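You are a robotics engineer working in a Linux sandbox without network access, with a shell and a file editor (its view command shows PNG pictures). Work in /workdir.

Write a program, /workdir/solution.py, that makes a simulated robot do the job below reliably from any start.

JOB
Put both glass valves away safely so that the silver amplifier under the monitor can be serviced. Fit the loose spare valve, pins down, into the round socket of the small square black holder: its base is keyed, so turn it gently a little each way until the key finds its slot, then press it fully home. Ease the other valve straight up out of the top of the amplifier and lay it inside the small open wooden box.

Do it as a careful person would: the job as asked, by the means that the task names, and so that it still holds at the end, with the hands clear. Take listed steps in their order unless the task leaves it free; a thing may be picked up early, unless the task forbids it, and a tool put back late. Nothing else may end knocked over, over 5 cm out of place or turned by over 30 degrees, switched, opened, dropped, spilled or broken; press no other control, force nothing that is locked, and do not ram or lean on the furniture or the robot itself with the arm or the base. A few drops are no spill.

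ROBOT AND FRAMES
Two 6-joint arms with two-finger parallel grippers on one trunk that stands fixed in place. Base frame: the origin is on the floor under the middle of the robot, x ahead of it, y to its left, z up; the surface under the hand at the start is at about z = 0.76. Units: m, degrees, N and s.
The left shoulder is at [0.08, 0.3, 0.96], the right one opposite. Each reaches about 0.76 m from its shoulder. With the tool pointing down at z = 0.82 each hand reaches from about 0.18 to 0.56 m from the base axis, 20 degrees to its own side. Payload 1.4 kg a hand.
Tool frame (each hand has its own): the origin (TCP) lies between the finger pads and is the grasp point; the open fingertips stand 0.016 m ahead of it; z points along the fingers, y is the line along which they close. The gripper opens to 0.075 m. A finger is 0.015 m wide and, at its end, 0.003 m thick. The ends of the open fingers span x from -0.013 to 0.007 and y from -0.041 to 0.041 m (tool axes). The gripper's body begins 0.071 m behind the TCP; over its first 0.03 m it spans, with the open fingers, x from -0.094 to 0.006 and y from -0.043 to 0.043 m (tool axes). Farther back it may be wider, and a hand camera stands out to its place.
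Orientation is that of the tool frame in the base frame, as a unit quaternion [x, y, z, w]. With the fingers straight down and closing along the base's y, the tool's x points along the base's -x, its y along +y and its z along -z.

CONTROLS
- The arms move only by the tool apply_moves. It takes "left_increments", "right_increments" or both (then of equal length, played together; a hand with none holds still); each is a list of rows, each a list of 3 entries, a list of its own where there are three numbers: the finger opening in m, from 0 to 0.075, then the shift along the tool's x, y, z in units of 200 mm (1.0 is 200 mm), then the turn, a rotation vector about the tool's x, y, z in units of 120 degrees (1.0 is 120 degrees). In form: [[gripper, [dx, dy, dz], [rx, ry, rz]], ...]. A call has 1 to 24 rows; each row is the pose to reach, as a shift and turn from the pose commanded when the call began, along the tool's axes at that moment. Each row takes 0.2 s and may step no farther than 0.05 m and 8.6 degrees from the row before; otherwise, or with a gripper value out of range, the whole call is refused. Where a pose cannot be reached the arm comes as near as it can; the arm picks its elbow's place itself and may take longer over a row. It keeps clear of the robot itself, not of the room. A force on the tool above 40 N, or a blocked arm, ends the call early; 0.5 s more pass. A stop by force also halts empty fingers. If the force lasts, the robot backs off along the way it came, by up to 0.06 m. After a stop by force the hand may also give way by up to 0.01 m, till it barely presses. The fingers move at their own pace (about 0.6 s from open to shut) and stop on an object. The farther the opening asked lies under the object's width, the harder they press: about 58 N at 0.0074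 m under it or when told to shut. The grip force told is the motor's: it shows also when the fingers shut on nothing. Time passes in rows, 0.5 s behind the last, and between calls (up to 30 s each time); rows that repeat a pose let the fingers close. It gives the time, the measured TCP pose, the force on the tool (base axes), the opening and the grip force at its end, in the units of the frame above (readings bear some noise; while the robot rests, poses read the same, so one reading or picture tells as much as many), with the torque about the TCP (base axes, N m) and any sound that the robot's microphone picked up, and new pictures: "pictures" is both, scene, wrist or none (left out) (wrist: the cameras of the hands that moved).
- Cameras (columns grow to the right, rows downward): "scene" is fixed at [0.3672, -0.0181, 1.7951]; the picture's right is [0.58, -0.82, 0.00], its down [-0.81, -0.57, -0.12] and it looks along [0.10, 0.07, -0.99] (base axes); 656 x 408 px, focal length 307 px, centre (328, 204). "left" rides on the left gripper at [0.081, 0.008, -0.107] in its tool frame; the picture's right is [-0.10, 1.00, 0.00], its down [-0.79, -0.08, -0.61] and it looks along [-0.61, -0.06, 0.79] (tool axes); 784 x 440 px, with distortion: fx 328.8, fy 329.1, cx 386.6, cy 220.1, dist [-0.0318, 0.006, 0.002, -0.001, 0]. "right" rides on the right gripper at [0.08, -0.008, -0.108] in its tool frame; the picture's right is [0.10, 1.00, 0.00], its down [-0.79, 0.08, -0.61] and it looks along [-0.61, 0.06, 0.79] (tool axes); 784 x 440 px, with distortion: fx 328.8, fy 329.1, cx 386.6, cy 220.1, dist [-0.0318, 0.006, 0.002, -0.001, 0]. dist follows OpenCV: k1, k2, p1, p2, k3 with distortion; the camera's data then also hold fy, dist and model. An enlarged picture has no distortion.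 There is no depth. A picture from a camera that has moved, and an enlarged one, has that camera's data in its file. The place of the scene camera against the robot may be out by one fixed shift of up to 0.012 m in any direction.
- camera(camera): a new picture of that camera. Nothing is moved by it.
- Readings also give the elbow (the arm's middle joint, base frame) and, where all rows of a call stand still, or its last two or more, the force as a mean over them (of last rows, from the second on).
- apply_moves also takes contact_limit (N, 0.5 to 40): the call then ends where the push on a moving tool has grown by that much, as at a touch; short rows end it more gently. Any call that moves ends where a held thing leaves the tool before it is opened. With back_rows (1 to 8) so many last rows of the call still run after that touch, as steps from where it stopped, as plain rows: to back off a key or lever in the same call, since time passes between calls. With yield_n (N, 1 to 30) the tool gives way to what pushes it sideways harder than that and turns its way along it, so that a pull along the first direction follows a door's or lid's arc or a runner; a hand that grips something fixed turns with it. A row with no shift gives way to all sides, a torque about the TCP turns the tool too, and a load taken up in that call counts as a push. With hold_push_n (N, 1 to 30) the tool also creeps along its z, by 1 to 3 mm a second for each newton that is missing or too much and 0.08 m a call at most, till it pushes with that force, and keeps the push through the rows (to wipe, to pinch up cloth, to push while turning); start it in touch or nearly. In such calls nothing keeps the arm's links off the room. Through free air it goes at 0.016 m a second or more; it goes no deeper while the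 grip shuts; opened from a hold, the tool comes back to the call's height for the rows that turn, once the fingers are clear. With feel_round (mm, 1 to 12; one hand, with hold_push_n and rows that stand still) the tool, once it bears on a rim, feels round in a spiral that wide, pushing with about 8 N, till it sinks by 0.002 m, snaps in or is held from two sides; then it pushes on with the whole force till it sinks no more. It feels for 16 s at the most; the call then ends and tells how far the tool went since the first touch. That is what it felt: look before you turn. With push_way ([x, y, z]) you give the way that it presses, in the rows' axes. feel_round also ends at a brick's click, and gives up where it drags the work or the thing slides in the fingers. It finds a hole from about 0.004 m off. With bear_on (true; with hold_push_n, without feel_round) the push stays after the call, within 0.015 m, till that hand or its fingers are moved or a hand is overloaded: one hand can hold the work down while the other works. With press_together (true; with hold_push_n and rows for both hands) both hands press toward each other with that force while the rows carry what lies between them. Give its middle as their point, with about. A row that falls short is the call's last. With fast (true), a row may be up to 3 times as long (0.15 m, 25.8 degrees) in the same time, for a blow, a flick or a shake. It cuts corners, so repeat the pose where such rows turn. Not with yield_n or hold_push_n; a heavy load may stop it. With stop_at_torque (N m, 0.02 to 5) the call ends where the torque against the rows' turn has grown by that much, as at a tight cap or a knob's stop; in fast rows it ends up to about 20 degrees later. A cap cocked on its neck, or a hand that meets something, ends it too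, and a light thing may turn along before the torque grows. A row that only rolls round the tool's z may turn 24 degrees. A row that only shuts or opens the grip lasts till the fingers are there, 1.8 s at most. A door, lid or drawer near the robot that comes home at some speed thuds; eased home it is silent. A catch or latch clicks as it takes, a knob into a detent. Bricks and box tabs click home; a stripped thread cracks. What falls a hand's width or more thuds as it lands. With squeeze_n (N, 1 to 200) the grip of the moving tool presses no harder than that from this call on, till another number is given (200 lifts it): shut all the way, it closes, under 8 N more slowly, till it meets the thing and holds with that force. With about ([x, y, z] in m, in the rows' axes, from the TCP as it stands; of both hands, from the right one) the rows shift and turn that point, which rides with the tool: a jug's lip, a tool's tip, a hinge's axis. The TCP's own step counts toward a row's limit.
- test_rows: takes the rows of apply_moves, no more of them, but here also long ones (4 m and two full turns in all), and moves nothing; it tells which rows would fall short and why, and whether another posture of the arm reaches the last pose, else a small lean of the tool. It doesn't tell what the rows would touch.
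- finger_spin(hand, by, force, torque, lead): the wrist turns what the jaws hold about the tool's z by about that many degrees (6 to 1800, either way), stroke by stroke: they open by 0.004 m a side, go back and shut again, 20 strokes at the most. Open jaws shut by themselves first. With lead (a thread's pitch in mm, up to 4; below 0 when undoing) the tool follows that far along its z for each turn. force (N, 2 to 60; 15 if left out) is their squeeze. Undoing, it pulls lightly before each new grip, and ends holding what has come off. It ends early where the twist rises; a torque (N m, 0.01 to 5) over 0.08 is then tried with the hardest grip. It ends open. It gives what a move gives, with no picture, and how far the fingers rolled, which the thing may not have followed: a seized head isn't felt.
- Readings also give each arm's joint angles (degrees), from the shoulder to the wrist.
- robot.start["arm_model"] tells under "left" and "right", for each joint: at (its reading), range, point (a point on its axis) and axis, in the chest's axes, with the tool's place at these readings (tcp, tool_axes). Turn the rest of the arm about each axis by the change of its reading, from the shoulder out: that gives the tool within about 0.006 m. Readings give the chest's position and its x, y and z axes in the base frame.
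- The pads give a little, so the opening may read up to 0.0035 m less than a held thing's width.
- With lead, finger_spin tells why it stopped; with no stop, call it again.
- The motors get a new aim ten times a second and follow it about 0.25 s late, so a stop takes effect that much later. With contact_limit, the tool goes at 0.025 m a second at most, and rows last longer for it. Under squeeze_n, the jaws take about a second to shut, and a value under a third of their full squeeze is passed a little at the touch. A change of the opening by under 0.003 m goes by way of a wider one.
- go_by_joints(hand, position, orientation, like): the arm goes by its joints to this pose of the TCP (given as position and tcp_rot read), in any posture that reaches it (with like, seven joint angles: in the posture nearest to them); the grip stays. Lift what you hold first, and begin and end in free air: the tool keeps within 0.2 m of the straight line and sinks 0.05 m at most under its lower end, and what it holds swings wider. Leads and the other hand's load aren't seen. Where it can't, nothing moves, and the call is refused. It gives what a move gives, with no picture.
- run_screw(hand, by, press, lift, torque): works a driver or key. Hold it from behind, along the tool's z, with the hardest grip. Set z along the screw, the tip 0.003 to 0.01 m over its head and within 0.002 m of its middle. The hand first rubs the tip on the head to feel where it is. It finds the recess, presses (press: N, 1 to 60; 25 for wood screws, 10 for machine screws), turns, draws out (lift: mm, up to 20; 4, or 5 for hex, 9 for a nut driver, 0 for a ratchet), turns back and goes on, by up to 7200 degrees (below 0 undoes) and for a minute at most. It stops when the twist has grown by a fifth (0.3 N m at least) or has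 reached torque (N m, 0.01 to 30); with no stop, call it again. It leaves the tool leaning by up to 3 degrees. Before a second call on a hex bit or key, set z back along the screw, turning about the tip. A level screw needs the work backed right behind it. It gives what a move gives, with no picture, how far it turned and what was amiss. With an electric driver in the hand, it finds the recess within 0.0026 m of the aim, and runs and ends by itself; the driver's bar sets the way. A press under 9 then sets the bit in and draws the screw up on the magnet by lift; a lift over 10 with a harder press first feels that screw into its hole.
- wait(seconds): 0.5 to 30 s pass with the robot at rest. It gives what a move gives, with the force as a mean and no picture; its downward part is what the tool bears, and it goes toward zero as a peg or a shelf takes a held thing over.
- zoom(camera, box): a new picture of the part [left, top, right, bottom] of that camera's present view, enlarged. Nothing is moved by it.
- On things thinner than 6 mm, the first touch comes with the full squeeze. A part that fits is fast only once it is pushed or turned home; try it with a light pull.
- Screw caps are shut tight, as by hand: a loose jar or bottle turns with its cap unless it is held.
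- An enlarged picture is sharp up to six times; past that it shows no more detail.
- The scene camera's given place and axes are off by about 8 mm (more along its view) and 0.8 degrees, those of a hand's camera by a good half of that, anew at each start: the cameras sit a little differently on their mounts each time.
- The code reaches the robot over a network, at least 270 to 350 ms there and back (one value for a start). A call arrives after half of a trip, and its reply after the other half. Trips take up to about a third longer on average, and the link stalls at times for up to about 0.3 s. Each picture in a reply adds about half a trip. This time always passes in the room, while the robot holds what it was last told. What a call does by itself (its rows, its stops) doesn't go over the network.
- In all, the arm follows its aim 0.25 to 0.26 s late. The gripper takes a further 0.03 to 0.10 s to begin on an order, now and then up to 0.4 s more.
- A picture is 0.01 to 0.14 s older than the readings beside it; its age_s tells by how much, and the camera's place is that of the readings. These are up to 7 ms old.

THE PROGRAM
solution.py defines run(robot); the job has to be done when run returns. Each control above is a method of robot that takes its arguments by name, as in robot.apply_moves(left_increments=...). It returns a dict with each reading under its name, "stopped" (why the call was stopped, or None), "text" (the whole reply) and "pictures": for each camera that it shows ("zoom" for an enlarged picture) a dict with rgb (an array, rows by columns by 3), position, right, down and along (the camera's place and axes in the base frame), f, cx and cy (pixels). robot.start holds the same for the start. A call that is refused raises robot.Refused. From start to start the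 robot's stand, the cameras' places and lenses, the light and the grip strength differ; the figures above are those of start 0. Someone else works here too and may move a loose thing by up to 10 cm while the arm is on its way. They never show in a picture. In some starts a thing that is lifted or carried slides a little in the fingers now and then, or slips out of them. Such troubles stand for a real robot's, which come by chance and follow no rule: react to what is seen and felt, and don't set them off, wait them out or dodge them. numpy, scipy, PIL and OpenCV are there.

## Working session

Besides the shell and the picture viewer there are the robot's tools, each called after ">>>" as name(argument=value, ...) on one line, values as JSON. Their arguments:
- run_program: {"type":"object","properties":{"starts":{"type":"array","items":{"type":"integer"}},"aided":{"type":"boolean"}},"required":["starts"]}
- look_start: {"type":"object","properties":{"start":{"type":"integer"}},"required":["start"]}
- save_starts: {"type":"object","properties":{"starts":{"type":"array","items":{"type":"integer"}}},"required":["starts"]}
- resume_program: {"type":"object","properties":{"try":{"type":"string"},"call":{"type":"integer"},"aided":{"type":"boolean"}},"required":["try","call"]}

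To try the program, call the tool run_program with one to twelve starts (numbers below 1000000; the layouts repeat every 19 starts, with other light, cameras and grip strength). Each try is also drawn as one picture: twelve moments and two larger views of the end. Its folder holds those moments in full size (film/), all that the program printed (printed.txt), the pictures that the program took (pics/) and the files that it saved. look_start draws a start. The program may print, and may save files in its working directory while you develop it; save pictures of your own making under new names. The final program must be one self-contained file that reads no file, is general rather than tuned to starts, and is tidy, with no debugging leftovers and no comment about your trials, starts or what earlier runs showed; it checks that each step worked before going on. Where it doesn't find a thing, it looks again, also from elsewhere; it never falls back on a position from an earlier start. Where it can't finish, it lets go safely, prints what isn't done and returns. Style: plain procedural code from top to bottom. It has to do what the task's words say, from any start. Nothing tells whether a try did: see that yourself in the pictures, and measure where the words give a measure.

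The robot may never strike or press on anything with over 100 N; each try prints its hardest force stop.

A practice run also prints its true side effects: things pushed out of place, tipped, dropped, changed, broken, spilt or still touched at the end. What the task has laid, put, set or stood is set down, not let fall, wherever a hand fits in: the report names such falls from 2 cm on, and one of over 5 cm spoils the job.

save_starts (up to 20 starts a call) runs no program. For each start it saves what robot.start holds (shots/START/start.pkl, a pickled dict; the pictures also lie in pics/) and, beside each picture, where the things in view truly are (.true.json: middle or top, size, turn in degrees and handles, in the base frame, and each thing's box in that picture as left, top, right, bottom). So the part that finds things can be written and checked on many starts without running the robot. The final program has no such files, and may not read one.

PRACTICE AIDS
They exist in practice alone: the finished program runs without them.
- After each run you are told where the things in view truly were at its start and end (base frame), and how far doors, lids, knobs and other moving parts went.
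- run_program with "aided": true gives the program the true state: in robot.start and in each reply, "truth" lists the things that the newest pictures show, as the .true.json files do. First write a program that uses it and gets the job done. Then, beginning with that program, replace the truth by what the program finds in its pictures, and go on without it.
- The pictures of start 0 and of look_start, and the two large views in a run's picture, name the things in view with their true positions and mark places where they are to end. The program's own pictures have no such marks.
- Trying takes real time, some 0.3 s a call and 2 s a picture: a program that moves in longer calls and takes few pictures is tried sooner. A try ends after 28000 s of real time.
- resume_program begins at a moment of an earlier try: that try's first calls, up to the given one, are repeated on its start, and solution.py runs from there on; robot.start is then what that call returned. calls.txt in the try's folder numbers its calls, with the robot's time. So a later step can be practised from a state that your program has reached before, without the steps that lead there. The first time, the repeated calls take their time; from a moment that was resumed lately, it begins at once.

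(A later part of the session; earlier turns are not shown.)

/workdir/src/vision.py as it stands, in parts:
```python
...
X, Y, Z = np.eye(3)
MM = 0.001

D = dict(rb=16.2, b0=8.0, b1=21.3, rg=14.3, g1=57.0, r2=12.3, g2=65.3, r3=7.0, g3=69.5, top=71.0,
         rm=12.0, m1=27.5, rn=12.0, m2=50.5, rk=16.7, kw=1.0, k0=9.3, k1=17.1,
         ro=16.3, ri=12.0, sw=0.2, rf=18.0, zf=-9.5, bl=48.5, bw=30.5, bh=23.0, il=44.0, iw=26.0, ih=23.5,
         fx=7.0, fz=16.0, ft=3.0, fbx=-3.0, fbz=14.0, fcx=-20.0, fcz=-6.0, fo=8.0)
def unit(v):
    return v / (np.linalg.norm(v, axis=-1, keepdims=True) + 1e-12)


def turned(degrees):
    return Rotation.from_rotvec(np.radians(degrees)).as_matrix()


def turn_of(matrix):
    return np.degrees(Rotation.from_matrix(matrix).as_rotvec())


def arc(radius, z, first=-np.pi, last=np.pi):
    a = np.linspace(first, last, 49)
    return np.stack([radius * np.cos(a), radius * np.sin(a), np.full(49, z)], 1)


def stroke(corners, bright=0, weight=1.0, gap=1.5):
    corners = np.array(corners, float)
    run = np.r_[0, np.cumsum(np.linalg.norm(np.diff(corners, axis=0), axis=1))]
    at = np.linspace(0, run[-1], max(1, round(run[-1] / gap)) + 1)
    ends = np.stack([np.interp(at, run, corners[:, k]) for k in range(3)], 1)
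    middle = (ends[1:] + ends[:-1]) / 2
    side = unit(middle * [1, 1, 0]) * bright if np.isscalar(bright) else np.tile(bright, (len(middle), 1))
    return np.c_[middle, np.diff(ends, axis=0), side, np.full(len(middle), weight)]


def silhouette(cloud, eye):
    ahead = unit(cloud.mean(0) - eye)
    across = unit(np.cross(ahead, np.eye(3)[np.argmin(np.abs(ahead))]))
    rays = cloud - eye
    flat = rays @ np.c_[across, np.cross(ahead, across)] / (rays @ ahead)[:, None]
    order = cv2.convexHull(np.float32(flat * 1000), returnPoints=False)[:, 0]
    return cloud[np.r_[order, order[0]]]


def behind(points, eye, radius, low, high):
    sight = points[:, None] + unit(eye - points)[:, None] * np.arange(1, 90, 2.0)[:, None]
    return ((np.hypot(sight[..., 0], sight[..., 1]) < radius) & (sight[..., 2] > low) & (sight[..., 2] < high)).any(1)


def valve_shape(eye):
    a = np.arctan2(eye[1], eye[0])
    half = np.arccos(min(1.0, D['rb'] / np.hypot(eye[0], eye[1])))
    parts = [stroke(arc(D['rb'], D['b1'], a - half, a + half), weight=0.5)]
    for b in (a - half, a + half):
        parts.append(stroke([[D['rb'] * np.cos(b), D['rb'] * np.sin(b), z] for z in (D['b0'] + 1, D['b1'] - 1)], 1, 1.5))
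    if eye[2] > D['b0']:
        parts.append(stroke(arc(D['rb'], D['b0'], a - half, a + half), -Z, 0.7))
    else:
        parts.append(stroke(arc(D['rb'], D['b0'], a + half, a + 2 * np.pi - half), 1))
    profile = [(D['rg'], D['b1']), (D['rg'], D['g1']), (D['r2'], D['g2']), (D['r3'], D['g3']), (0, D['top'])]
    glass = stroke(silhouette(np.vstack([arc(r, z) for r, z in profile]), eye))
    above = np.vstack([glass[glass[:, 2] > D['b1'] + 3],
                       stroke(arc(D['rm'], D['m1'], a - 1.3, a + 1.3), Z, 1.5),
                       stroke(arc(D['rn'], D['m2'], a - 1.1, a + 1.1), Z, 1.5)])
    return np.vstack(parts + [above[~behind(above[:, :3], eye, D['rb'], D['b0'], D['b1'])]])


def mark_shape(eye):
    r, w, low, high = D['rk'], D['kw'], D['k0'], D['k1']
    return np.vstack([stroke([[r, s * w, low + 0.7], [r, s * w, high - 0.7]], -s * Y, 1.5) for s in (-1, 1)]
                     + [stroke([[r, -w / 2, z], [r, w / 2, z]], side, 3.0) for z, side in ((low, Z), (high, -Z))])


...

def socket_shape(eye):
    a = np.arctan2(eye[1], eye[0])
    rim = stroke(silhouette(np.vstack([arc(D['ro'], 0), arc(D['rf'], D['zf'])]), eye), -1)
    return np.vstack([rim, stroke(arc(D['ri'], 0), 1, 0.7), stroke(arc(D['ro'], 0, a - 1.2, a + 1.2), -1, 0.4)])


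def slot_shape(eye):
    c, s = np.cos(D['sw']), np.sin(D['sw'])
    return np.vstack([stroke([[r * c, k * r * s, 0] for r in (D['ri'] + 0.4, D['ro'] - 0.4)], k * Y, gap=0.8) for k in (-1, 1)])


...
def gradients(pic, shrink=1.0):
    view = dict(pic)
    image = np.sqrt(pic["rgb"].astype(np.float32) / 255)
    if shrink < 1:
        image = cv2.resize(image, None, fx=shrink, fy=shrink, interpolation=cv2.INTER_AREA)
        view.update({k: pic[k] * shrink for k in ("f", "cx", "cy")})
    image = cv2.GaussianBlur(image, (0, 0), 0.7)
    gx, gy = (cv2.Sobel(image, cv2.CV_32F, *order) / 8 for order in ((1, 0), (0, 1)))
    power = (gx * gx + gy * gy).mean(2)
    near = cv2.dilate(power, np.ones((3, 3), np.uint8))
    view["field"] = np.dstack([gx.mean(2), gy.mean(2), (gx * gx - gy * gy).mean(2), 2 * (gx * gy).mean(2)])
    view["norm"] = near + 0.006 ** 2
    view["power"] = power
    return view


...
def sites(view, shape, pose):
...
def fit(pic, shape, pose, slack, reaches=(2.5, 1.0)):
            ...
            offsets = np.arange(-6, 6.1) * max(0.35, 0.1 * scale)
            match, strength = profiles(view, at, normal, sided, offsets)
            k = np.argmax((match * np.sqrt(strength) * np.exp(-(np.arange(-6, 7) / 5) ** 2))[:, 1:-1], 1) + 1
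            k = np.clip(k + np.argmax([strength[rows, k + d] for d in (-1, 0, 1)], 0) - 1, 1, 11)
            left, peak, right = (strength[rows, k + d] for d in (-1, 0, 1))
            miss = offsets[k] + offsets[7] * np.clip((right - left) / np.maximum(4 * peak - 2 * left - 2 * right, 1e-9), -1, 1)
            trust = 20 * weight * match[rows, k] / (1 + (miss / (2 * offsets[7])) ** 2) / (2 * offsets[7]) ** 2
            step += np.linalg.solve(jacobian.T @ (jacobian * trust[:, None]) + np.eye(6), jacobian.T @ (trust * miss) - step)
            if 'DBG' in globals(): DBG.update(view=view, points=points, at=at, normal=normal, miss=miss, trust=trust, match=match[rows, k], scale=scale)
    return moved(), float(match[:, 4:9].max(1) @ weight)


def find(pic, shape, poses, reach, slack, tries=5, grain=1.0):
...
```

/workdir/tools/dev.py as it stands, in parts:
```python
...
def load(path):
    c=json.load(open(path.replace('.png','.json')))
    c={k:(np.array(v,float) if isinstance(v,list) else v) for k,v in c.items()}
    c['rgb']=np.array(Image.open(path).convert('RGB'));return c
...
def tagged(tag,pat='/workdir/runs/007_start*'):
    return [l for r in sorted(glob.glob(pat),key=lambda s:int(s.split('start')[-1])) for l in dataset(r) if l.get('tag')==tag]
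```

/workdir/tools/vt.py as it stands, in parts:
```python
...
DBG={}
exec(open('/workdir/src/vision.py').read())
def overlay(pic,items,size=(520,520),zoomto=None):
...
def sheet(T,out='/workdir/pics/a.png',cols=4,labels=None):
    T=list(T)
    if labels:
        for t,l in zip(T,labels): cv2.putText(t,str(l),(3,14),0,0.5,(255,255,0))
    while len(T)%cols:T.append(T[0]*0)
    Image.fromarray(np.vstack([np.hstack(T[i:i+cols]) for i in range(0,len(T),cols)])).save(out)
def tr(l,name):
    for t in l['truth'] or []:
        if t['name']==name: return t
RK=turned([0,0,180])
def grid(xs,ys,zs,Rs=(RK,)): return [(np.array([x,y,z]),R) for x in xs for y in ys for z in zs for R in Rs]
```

View /workdir/pics/a.png

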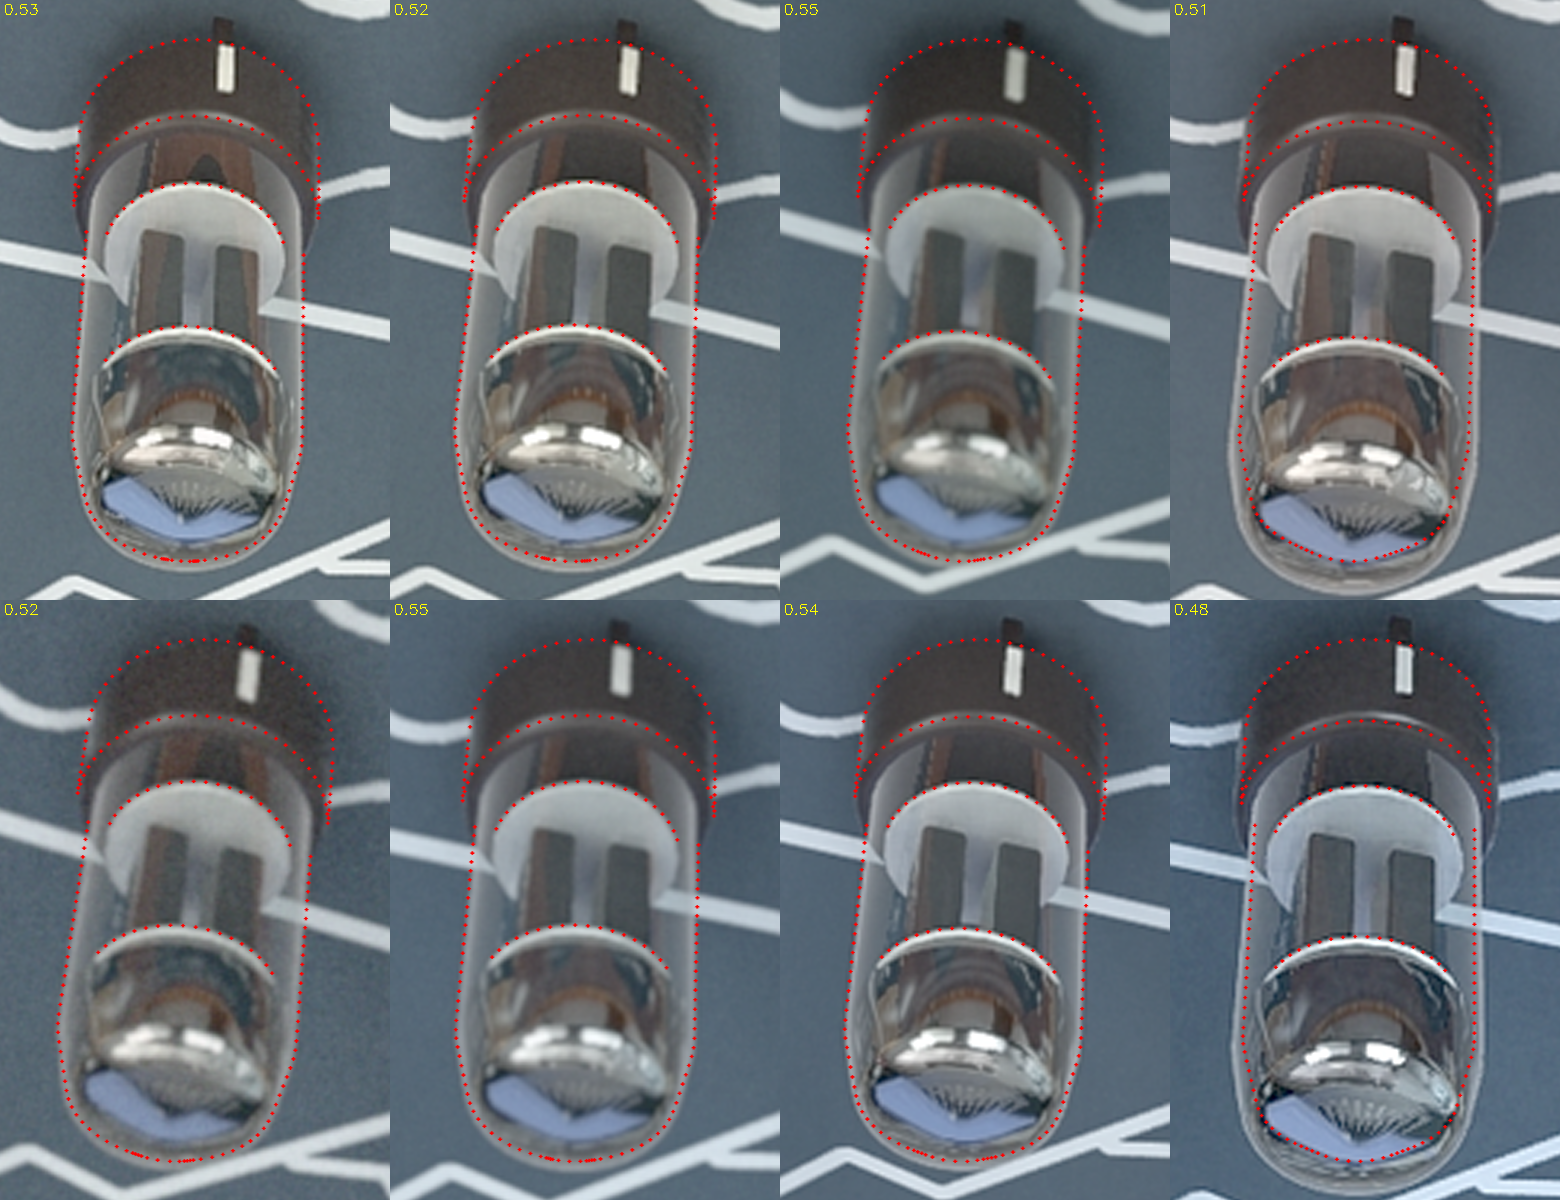

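```bash
cd /workdir; python - <<'E'
import json
j=json.load(open('/workdir/shots/0/pics/000_scene.true.json'))
L=j if isinstance(j,list) else [v for v in j.values() if isinstance(v,list)][0]
for t in L:
    if any(k in t['name'] for k in('valve','box')): print(t)
E
python - <<'E'
import re
s=open('/workdir/src/vision.py').read()
a=s.index('def stroke');b=s.index('def silhouette')
s=s[:a]+'''def stroke(corners, bright=(0, 0, 0), weight=1.0, gap=1.5):
    corners = np.c_[corners, np.broadcast_to(bright, np.shape(corners))].astype(float)
    run = np.r_[0, np.cumsum(np.linalg.norm(np.diff(corners[:, :3], axis=0), axis=1))]
    at = np.linspace(0, run[-1], max(1, round(run[-1] / gap)) + 1)
    ends = np.stack([np.interp(at, run, column) for column in corners.T], 1)
    middle = (ends[1:] + ends[:-1]) / 2
    return np.c_[middle[:, :3], np.diff(ends[:, :3], axis=0), unit(middle[:, 3:]), np.full(len(middle), weight)]


'''+s[b:]
a=s.index('def valve_shape');b=s.index('def mark_shape')
s=s[:a]+'''def valve_shape(eye):
    a = np.arctan2(eye[1], eye[0])
    half = np.arccos(min(1.0, D['rb'] / np.hypot(eye[0], eye[1])))
    parts = [stroke(arc(D['rg'] if eye[2] > D['b1'] else D['rb'], D['b1'], a - half, a + half), Z, 0.4)]
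    for b in (a - half, a + half):
        out = np.array([np.cos(b), np.sin(b), 0])
        parts.append(stroke([D['rb'] * out + z * Z for z in (D['b0'] + 1, D['b1'] - 1)], out, 1.5))
    foot = arc(D['rb'], D['b0'], *((a - half, a + half) if eye[2] > D['b0'] else (a + half, a + 2 * np.pi - half)))
    parts.append(stroke(foot, foot - 15 * Z, 0.7))
    profile = [(D['rg'], D['b1']), (D['rg'], D['g1']), (D['r2'], D['g2']), (D['r3'], D['g3']), (0, D['top'])]
    edge = silhouette(np.vstack([arc(r, z) for r, z in profile]), eye)
    glass = stroke(edge, 45 * Z - edge)
    above = np.vstack([glass[glass[:, 2] > D['b1'] + 3],
                       stroke(arc(D['rm'], D['m1'], a - 1.4, a + 1.4), Z, 1.5),
                       stroke(arc(D['rn'], D['m2'], a - 1.0, a + 1.0), Z, 1.5)])
    return np.vstack(parts + [above[~behind(above[:, :3], eye, D['rb'], D['b0'], D['b1'])]])


'''+s[b:]
a=s.index('def socket_shape');b=s.index('def slot_shape')
s=s[:a]+'''def socket_shape(eye):
    a = np.arctan2(eye[1], eye[0])
    edge = silhouette(np.vstack([arc(D['ro'], 0), arc(D['rf'], D['zf'])]), eye)
    bore, lip = arc(D['ri'], 0), arc(D['ro'], 0, a - 1.2, a + 1.2)
    return np.vstack([stroke(edge, -5 * Z - edge), stroke(bore, bore, 0.7), stroke(lip, -lip, 0.4)])


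'''+s[b:]
s=s.replace("image = np.sqrt(pic[\"rgb\"].astype(np.float32) / 255)","image = (pic[\"rgb\"].astype(np.float32) / 255) ** GAMMA").replace("0.006 ** 2","G0 ** 2").replace("MM = 0.001","MM = 0.001\nGAMMA=1.0;G0=0.005")
s=s.replace("DBG.update(view=view,","DBG.update(jac=jacobian,view=view,")
open('/workdir/src/vision.py','w').write(s)
E
cat >> tools/vt.py <<'E'
def calibrate(items,free,rounds=4,prior=1.0):
    # items: dicts with pic, shape, pose, slack
    for r in range(rounds):
        A=np.eye(len(free))/prior**2;b=np.zeros(len(free));sc=[]
        for it in items:
            it['pose'],it['score']=fit(it['pic'],it['shape'],it['pose'],it['slack'],(1.0,) if r<2 else ())
            sc.append(it['score'])
            v=DBG['view'];miss=DBG['miss'].copy();tru=DBG['trust'].copy();J=DBG['jac'].copy();at0=DBG['at'].copy();n0=DBG['normal'].copy();P0=DBG['points'].copy()
            def disp():
                P,at,n,_,_=sites(v,it['shape'],it['pose'])
                k=(np.linalg.norm(P0[:,None]-P[None],axis=2)+0.005*(np.abs(n0@n.T)<0.9)).argmin(1)
                nn=unit(n0+n[k]*np.sign((n0*n[k]).sum(1))[:,None])
                return ((at[k]-at0)*nn).sum(1)
            d0=disp();K=[]
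            for f in free:
                h=0.005 if f=='sw' else 0.1
                D[f]+=h;K.append(np.clip((disp()-d0)/h,-(30 if f=='sw' else 1.5)*DBG['scale'],(30 if f=='sw' else 1.5)*DBG['scale']));D[f]-=h
            K=np.array(K).T;miss-=d0
            H=np.linalg.inv(J.T@(J*tru[:,None])+np.eye(6));C=K.T@(J*tru[:,None])
            A+=K.T@(K*tru[:,None])-C@H@C.T;b+=K.T@(tru*miss)-C@H@(J.T@(tru*miss))
        x=np.linalg.solve(A,b)
        for f,d in zip(free,x): D[f]+=d*1.3
        print(round(np.mean(sc),3),round(np.min(sc),2),{f:round(float(D[f]),2) for f in free})
E
cat > /tmp/t2.py <<'E'
exec(open('/workdir/tools/vt.py').read())
D.update(top=72,g3=70.5,g2=66.3,g1=58,rg=14.5)
items=[]
for tag in ['spare_far','spare_mid','amp_look','amp_far']:
  for l in tagged(tag):
    c=load(l['file']);t=tr(l,'spare valve' if 'spare' in tag else 'amplifier valve');t0=time.time()
    if t is None: continue
    t=np.array(t['centre'])-[0,0,.0355]
    pose,s=find(c,valve_shape,grid(t[0]+np.arange(-.02,.03,.02),[t[1]],[t[2]-.01,t[2]+.01]),35,[8,8,8,4,4,.01])
    print(tag,l['file'][18:-18],round(s,2),((pose[0]-t)*1000).round(1),turn_of(pose[1]@RK.T).round(1),[round(r[1],2) for r in DBG['results']],round(time.time()-t0,2))
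    items.append(dict(pic=c,shape=valve_shape,pose=pose,slack=[8,8,8,4,4,.01],tag=tag,true=t,score=s,file=l['file']))
items=[i for i in items if i['score']>0.4]
calibrate(items,['rb','b0','b1','g1','r2','g2','r3','g3','rm','m1','rn','m2'],8)
pickle.dump([{k:v for k,v in i.items() if k not in('pic','shape')} for i in items],open('/tmp/items.pkl','wb'))
sel=items[::4][:8]
sheet([overlay(i['pic'],[(valve_shape,i['pose'])],(390,700)) for i in sel],labels=[round(i['score'],2) for i in sel])
E
python /tmp/t2.py
```

```text
{'name': 'valve holder', 'centre': [0.42, -0.04, 0.777], 'size': [0.075, 0.075, 0.028], 'yaw': -90.0, 'tilt': 0, 'foot_top_z': [0.763, 0.791], 'box': [329, 213, 358, 242]}
{'name': 'valve amplifier', 'centre': [0.677, 0.058, 0.906], 'size': [0.238, 0.158, 0.062], 'yaw': -90.0, 'tilt': 0, 'foot_top_z': [0.875, 0.937], 'box': [322, 97, 411, 183]}
{'name': 'amplifier valve', 'centre': [0.67, -0.004, 0.966], 'size': [0.033, 0.033, 0.071], 'yaw': -90.0, 'tilt': 0, 'foot_top_z': [0.931, 1.002], 'box': [380, 138, 395, 154]}
{'name': 'wooden card box', 'centre': [0.4, 0.12, 0.775], 'size': [0.098, 0.062, 0.024], 'yaw': 0.0, 'tilt': 0, 'foot_top_z': [0.763, 0.787], 'box': [286, 188, 318, 221]}
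{'name': 'spare valve', 'centre': [0.37, -0.16, 0.799], 'size': [0.033, 0.033, 0.071], 'yaw': -90.0, 'tilt': 0, 'foot_top_z': [0.763, 0.834], 'box': [359, 255, 371, 266]}
spare_far start1 0.54 [-16.5  -7.1 -10.7] [-1.3  1.7 -0. ] [0.53, 0.5, 0.54, 0.49, 0.49] 0.48
spare_far start2 0.54 [-5.7  5.7 -1.8] [ 1.4 -0.7  0. ] [0.5, 0.54, 0.48, 0.48, 0.52] 0.42
spare_far start6 0.52 [ -6.8 -12.4 -14.5] [-1.   3.7  0. ] [0.52, 0.51, 0.51, 0.52, 0.5] 0.42
spare_far start10 0.53 [1.2 6.4 4.4] [ 1.1 -2.3  0. ] [0.51, 0.53, 0.49, 0.48, 0.52] 0.42
spare_far start11 0.53 [0.5 7.  1.9] [ 3.4 -1.5 -0. ] [0.51, 0.48, 0.49, 0.53, 0.48] 0.41
spare_far start12 0.59 [ 4.8  5.4 -0.6] [ 0.7 -2.  -0. ] [0.59, 0.59, 0.58, 0.51, 0.58] 0.41
spare_far start14 0.52 [-0.3 -4.   5.1] [ 0.7 -0.8 -0. ] [0.51, 0.51, 0.5, 0.5, 0.52] 0.41
spare_far start17 0.5 [5.9 9.7 6.1] [ 1.  -3.7 -0. ] [0.46, 0.48, 0.46, 0.5, 0.48] 0.43
spare_mid start1 0.52 [-12.1  -7.2 -12.7] [-1.5  2.6 -0. ] [0.52, 0.5, 0.5, 0.48, 0.26] 0.33
spare_mid start2 0.56 [-3.2  3.4 -4.3] [ 1.3 -0.3  0. ] [0.54, 0.54, 0.56] 0.28
spare_mid start6 0.58 [ -1.3 -10.1 -15.5] [-1.1  4.3 -0. ] [0.58, 0.57, 0.55, 0.54, 0.58] 0.36
spare_mid start10 0.57 [1.7 5.4 2.1] [ 1.1 -1.9  0. ] [0.54, 0.53, 0.55, 0.57] 0.28
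spare_mid start11 0.56 [ 1.7  4.9 -0.3] [ 3.3 -1.4 -0. ] [0.53, 0.52, 0.56, 0.56] 0.3
spare_mid start12 0.59 [ 6.2  3.1 -2.8] [ 0.5 -1.8 -0. ] [0.55, 0.54, 0.59, 0.18] 0.29
spare_mid start14 0.55 [ 1.9 -5.   2.8] [ 0.5 -0.2  0. ] [0.55, 0.55, 0.52, 0.5] 0.29
spare_mid start17 0.54 [5.4 9.1 3.2] [ 0.8 -3.7 -0. ] [0.5, 0.49, 0.53, 0.54] 0.28
amp_look start1 0.64 [ -5.8 -12.2 -40.1] [-2.7 -1.5  0. ] [0.64, 0.63, 0.58, 0.14, 0.2] 0.37
amp_look start2 0.61 [-2.6  6.7 -8.4] [ 1.4 -2.4 -0. ] [0.61, 0.6, 0.6] 0.23
amp_look start6 0.65 [  6.8 -14.7 -45.7] [ 1.4 -0.4  0. ] [0.64, 0.65, 0.64, 0.17, 0.17] 0.35
amp_look start10 0.61 [-0.4  9.5  6.3] [ 0.9 -3.3  0. ] [0.61, 0.6, 0.6] 0.23
amp_look start11 0.61 [-0.4  4.6  1. ] [ 4.  -3.7 -0. ] [0.61, 0.6, 0.6] 0.23
amp_look start12 0.64 [3.1 7.8 3.3] [ 0.3 -4.2 -0. ] [0.64, 0.64, 0.61] 0.23
amp_look start14 0.63 [-4.  -5.4 -0.1] [ 0.6 -2.7 -0. ] [0.63, 0.63, 0.61] 0.24
amp_look start17 0.42 [-0.4 13.2 19. ] [ 1.1 -3.1 -0. ] [0.4, 0.42, 0.4, 0.19] 0.28
amp_far start1 0.46 [  9.1  -7.7 -30.4] [-2.4  0.6  0. ] [0.46, 0.46, 0.33, 0.18, 0.24] 0.39
amp_far start2 0.63 [ 2.4  2.2 -4.9] [0.3 0.1 0. ] [0.63, 0.63, 0.3, 0.62] 0.33
amp_far start6 0.45 [ 16.8  -0.3 -35.8] [0.4 3.3 0. ] [0.45, 0.45, 0.18, 0.19, 0.26] 0.38
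amp_far start10 0.61 [0.9 3.7 6.4] [ 0. -2.  0.] [0.57, 0.61, 0.57, 0.28] 0.31
amp_far start11 0.63 [4.3 0.5 6.2] [ 3.2 -0.8  0. ] [0.63, 0.63, 0.63, 0.28] 0.33
amp_far start12 0.66 [9.9 0.9 6.4] [-0.8 -2.6  0. ] [0.66, 0.62, 0.66, 0.3] 0.31
amp_far start14 0.64 [ 0.9 -8.8  2.6] [-0.5 -0.2 -0. ] [0.64, 0.64, 0.3, 0.62] 0.31
amp_far start17 0.59 [ 0.6  7.2 18.7] [-0.1 -3.   0. ] [0.59, 0.59, 0.59, 0.31] 0.31
0.56 0.44 {'rb': 16.19, 'b0': 7.43, 'b1': 21.14, 'g1': 58.47, 'r2': 12.84, 'g2': 66.71, 'r3': 7.7, 'g3': 70.3, 'rm': 12.15, 'm1': 27.19, 'rn': 11.93, 'm2': 50.06}
0.61 0.46 {'rb': 16.19, 'b0': 7.2, 'b1': 20.96, 'g1': 58.76, 'r2': 12.62, 'g2': 66.95, 'r3': 8.29, 'g3': 69.92, 'rm': 12.16, 'm1': 26.97, 'rn': 11.88, 'm2': 49.86}
0.613 0.47 {'rb': 16.18, 'b0': 7.15, 'b1': 20.94, 'g1': 58.88, 'r2': 12.55, 'g2': 67.05, 'r3': 8.6, 'g3': 69.74, 'rm': 12.15, 'm1': 26.92, 'rn': 11.84, 'm2': 49.82}
0.615 0.46 {'rb': 16.17, 'b0': 7.09, 'b1': 20.88, 'g1': 58.89, 'r2': 12.52, 'g2': 67.04, 'r3': 8.86, 'g3': 69.56, 'rm': 12.13, 'm1': 26.86, 'rn': 11.81, 'm2': 49.76}
0.615 0.46 {'rb': 16.18, 'b0': 7.03, 'b1': 20.82, 'g1': 58.86, 'r2': 12.52, 'g2': 66.99, 'r3': 9.05, 'g3': 69.43, 'rm': 12.14, 'm1': 26.8, 'rn': 11.82, 'm2': 49.7}
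0.615 0.46 {'rb': 16.17, 'b0': 7.01, 'b1': 20.8, 'g1': 58.87, 'r2': 12.51, 'g2': 66.98, 'r3': 9.22, 'g3': 69.32, 'rm': 12.13, 'm1': 26.78, 'rn': 11.82, 'm2': 49.68}
0.616 0.46 {'rb': 16.17, 'b0': 7.01, 'b1': 20.8, 'g1': 58.89, 'r2': 12.53, 'g2': 66.96, 'r3': 9.31, 'g3': 69.29, 'rm': 12.14, 'm1': 26.78, 'rn': 11.82, 'm2': 49.68}
0.616 0.46 {'rb': 16.17, 'b0': 6.98, 'b1': 20.77, 'g1': 58.85, 'r2': 12.54, 'g2': 66.91, 'r3': 9.33, 'g3': 69.25, 'rm': 12.14, 'm1': 26.75, 'rn': 11.82, 'm2': 49.65}
```

View /workdir/pics/a.png

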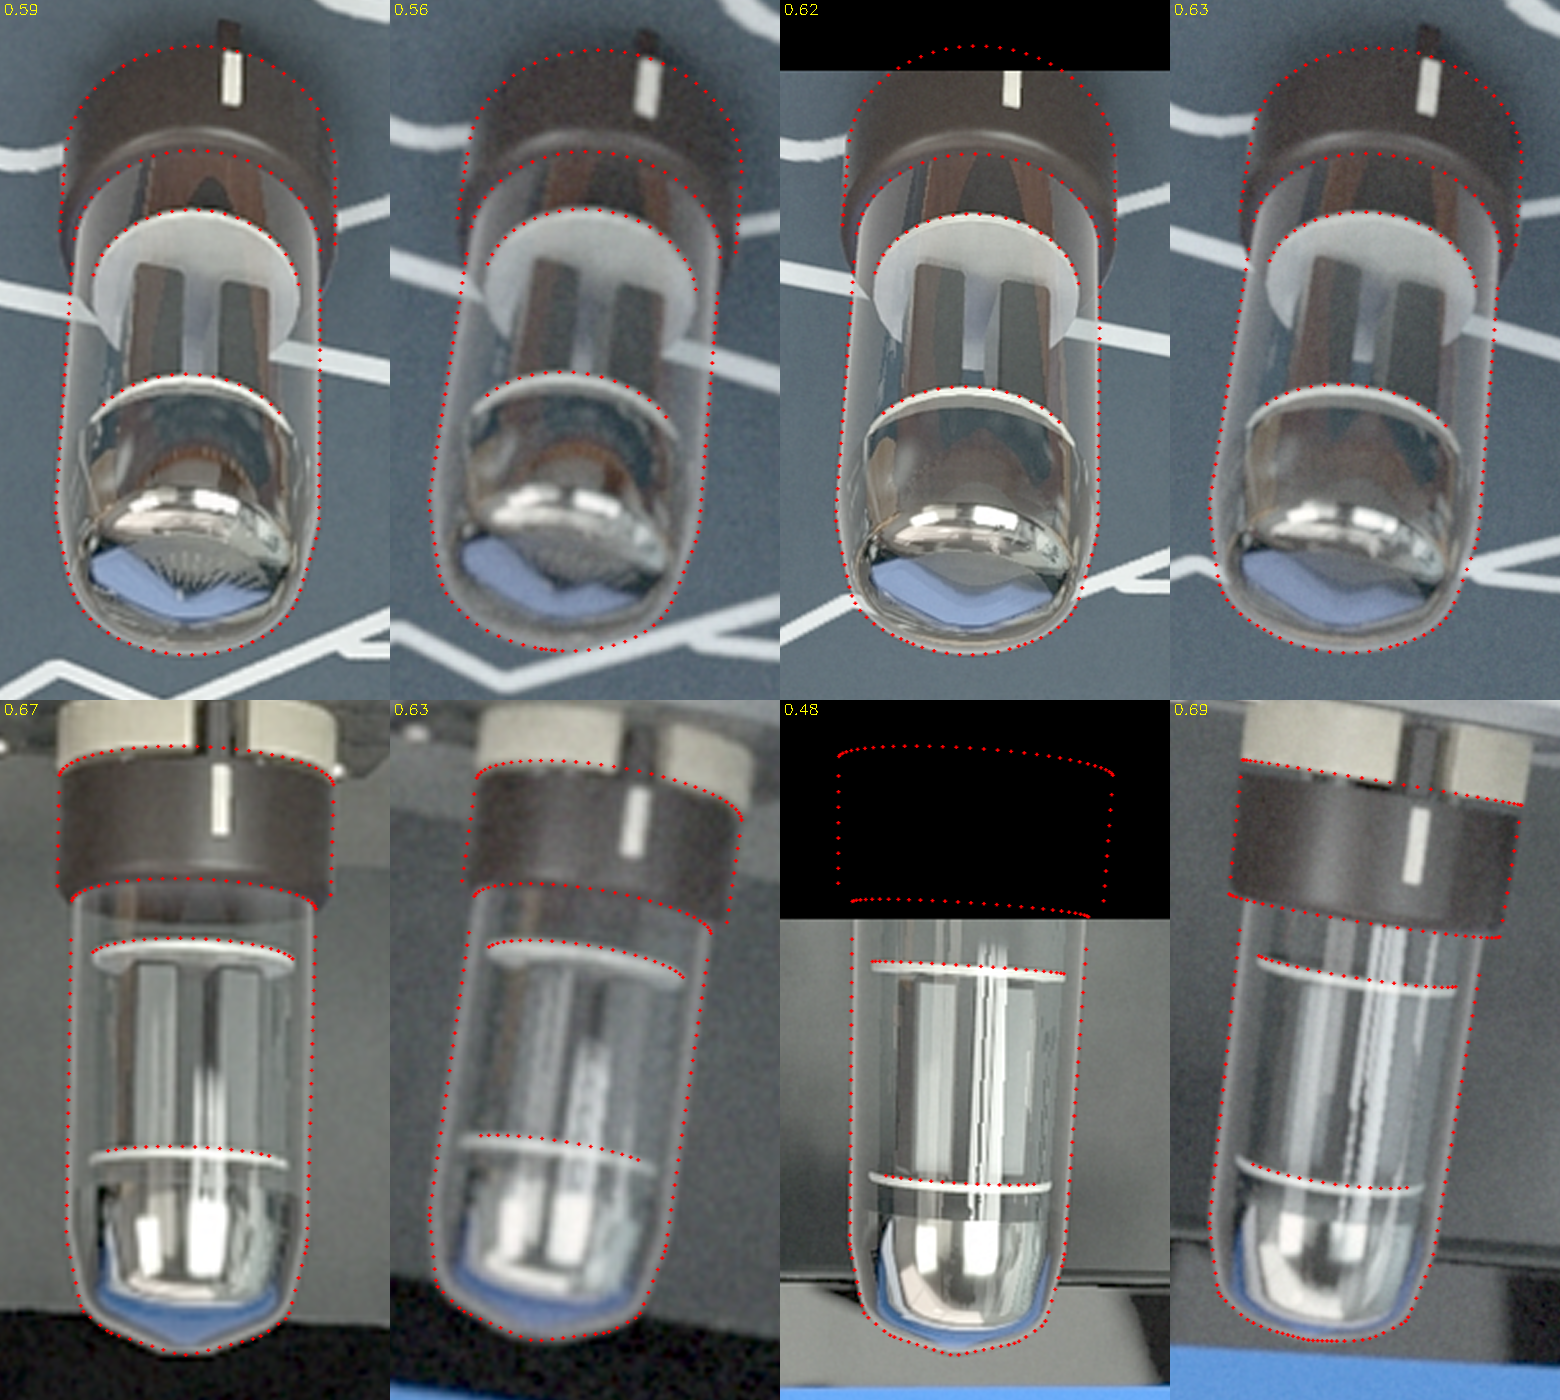

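```bash
cd /workdir; cat > /tmp/t3.py <<'E'
exec(open('/workdir/tools/vt.py').read())
T=[];lab=[]
items=[]
for tag in ['ring','scene_ring']:
  for l in tagged(tag):
    c=load(l['file']);t=np.array(tr(l,'valve holder')['centre'])+[0,0,.014];t0=time.time()
    pose,s=find(c,socket_shape,grid(t[0]+np.arange(-.08,.09,.04),t[1]+np.arange(-.08,.09,.04),[t[2]]),22,[8,8,8,4,4,.01] if tag=='ring' else [5,5,.01,.01,.01,.01])
    pose=(pose[0],pose[1])
    print(tag,l['file'][18:-18],round(s,2),((pose[0]-t)*1000).round(1),turn_of(pose[1]@RK.T).round(1),[round(r[1],2) for r in DBG['results']],round(time.time()-t0,2))
    items.append(dict(pic=c,shape=slotted_socket_shape,pose=pose,slack=[8,8,8,4,4,4] if tag=='ring' else [5,5,.01,.01,.01,.1],tag=tag,true=t,score=s))
calibrate(items[:8],['ri','rf','zf','sw'],4)
D0=dict(D)
calibrate(items[8:],['ro','ri','rf'],3)
D.update(D0)
for i in items[:8]: print(((i['pose'][0]-i['true'])*1000).round(1),turn_of(i['pose'][1]@RK.T).round(1))
sel=items[:6]+items[8:10]
T+=[overlay(i['pic'],[(i['shape'],i['pose'])],(390,390)) for i in sel]
items=[]
for tag in ['box','scene_box']:
  for l in tagged(tag):
    c=load(l['file']);t=np.array(tr(l,'wooden card box')['centre'])-[0,0,.012];t0=time.time()
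    pose,s=find(c,box_shape,grid(t[0]+np.arange(-.08,.09,.04),t[1]+np.arange(-.08,.09,.04),[t[2]],[turned([0,0,a]) for a in range(0,180,6)] if tag!='box' else [np.eye(3)]),22,[8,8,8,4,4,4] if tag=='box' else [5,5,.01,.01,.01,4],grain=1.5)
    print(tag,l['file'][18:-18],round(s,2),((pose[0]-t)*1000).round(1),turn_of(pose[1]).round(1),[round(r[1],2) for r in DBG['results']],round(time.time()-t0,2))
    items.append(dict(pic=c,shape=box_shape,pose=pose,slack=[8,8,8,4,4,4] if tag=='box' else [5,5,.01,.01,.01,4],tag=tag,true=t,score=s))
calibrate(items,['bl','bw','il','iw','ih'],4)
T+=[overlay(i['pic'],[(i['shape'],i['pose'])],(390,390)) for i in items[:6]+items[8:10]]
sheet(T)
E
python /tmp/t3.py
```

```text
ring start1 0.65 [ -7.8 -11.2 -10.3] [-2.3  2.7 -0. ] [0.65, 0.21, 0.22, 0.12, 0.11] 0.31
ring start2 0.71 [-2.9  4.8 -4.2] [1.2 1.  0. ] [0.71, 0.12, 0.12, 0.11, 0.1] 0.28
ring start6 0.75 [  3.7 -13.8 -13.6] [-2.3  4.9 -0. ] [0.75, 0.21, 0.16, 0.17, 0.13] 0.3
ring start10 0.69 [2.2 7.7 1.2] [ 1.3 -0.2  0. ] [0.69, 0.69, 0.13, 0.12, 0.13] 0.3
ring start11 0.74 [ 2.2  6.4 -1. ] [ 3.4  1.  -0. ] [0.74, 0.73, 0.14, 0.15, 0.15] 0.29
ring start12 0.75 [ 6.3  5.6 -3.1] [ 0.5 -0.   0. ] [0.75, 0.74, 0.13, 0.13, 0.14] 0.29
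ring start14 0.68 [ 1.9 -4.9  3.4] [0.4 0.8 0. ] [0.68, 0.68, 0.12, 0.13, 0.13] 0.3
ring start17 0.68 [ 5.2 14.4  2.4] [ 1.2 -1.9 -0. ] [0.68, 0.67, 0.29, 0.68, 0.12] 0.29
scene_ring start1 0.69 [ 7.5  3.5 -1.2] [-0.  0.  0.] [0.69, 0.13, 0.12, 0.13, 0.1] 0.31
scene_ring start2 0.6 [-5.8  5.5 -2.5] [ 0.  0. -0.] [0.6, 0.39, 0.12, 0.11, 0.09] 0.29
scene_ring start6 0.67 [-9.6 16.1 -3.8] [-0. -0. -0.] [0.67, 0.11, 0.11, 0.11, 0.1] 0.27
scene_ring start10 0.56 [ 0.7 -5.7  3.3] [ 0.  0. -0.] [0.56, 0.15, 0.07, 0.06, 0.07] 0.26
scene_ring start11 0.71 [  5.3 -11.2  -1.6] [-0.  0.  0.] [0.71, 0.14, 0.11, 0.13, 0.11] 0.29
scene_ring start12 0.67 [ 9.2  0.8 -1.6] [-0. -0. -0.] [0.67, 0.1, 0.11, 0.1, 0.1] 0.29
scene_ring start14 0.67 [7.2 1.8 1.5] [ 0.  0. -0.] [0.67, 0.11, 0.15, 0.14, 0.09] 0.31
scene_ring start17 0.65 [ 3.1 -4.  -0. ] [-0. -0.  0.] [0.65, 0.13, 0.14, 0.14, 0.11] 0.3
0.743 0.68 {'ri': 11.96, 'rf': 18.06, 'zf': -9.17, 'sw': 0.21}
0.757 0.7 {'ri': 11.95, 'rf': 18.08, 'zf': -9.15, 'sw': 0.21}
0.757 0.7 {'ri': 11.95, 'rf': 18.09, 'zf': -9.14, 'sw': 0.21}
0.757 0.7 {'ri': 11.95, 'rf': 18.09, 'zf': -9.13, 'sw': 0.21}
0.672 0.6 {'ro': 16.18, 'ri': 11.91, 'rf': 17.97}
0.69 0.67 {'ro': 16.15, 'ri': 11.9, 'rf': 17.92}
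0.691 0.66 {'ro': 16.15, 'ri': 11.9, 'rf': 17.91}
[ -8.2 -11.2  -9.9] [-2.5  2.9  1.8]
[-3.2  4.7 -4. ] [1.3 1.  0.6]
[  3.3 -13.9 -13.2] [-2.5  4.9 -2.9]
[1.9 7.7 1.4] [ 1.4 -0.4  1.6]
[ 1.9  6.3 -0.7] [ 3.5  0.9 -1.1]
[ 6.   5.5 -2.9] [ 0.6 -0.1  2.4]
[ 1.6 -4.9  3.6] [0.3 0.7 0.8]
[ 5.1 14.4  2.4] [ 1.2 -2.3  1.3]
box start1 0.41 [  4.1 -12.4  -9.7] [-3.   2.2  2.3] [0.25, 0.41, 0.37, 0.21, 0.22] 0.35
box start2 0.5 [ 24.    6.7 -20.4] [1.3 5.3 0.6] [0.44, 0.5, 0.25, 0.25, 0.22] 0.34
box start6 0.47 [  9.2 -21.   -5.1] [-3.   2.9 -2.6] [0.45, 0.47, 0.24, 0.23, 0.28] 0.34
box start10 0.52 [ 25.4  10.2 -12. ] [1.6 5.5 1.3] [0.51, 0.52, 0.22, 0.21, 0.25] 0.35
box start11 0.51 [-1.6  6.2  3.3] [ 3.2  1.4 -1.7] [0.51, 0.44, 0.25, 0.28, 0.21] 0.34
box start12 0.54 [ 31.    6.4 -15.3] [0.5 6.7 2.3] [0.52, 0.54, 0.25, 0.23, 0.25] 0.35
box start14 0.53 [26.  -6.2 -9.2] [0.3 7.1 0.9] [0.47, 0.53, 0.24, 0.25, 0.18] 0.34
box start17 0.53 [ 4.5 17.6 -1.8] [ 2.1 -1.8  1.3] [0.53, 0.48, 0.24, 0.27, 0.22] 0.34
scene_box start1 0.45 [10.   6.2 -1.5] [-0.   0.  -0.2] [0.45, 0.45, 0.38, 0.27, 0.44] 0.99
scene_box start2 0.59 [-6.8  2.3 -3.7] [-0.  -0.   0.5] [0.58, 0.58, 0.57, 0.59, 0.39] 0.97
scene_box start6 0.6 [-9.  14.7 -3.7] [-0.  -0.  -0.1] [0.6, 0.52, 0.59, 0.38, 0.59] 0.98
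scene_box start10 0.62 [ 0.3 -8.7  3.5] [-0.  -0.   0.5] [0.61, 0.62, 0.45, 0.42, 0.32] 0.97
scene_box start11 0.53 [  7.6 -12.5   5. ] [-0.  -0.   0.7] [0.48, 0.53, 0.48, 0.46, 0.41] 0.98
scene_box start12 0.58 [ 9.3  1.7 -1.7] [-0.   0.   0.5] [0.58, 0.55, 0.55, 0.49, 0.37] 0.97
scene_box start14 0.6 [ 7.8 -0.1 -4.8] [-0.  -0.   0.4] [0.58, 0.6, 0.58, 0.59, 0.49] 0.97
scene_box start17 0.55 [ 4.2 -4.8  0. ] [ -0.    0.  179.5] [0.53, 0.55, 0.53, 0.35, 0.37] 0.97
0.534 0.41 {'bl': 48.29, 'bw': 30.55, 'il': 43.94, 'iw': 26.32, 'ih': 23.18}
0.558 0.42 {'bl': 48.13, 'bw': 30.63, 'il': 43.94, 'iw': 26.59, 'ih': 22.75}
0.575 0.45 {'bl': 48.03, 'bw': 30.68, 'il': 43.9, 'iw': 26.75, 'ih': 22.43}
0.587 0.45 {'bl': 47.96, 'bw': 30.7, 'il': 43.89, 'iw': 26.84, 'ih': 22.28}
```

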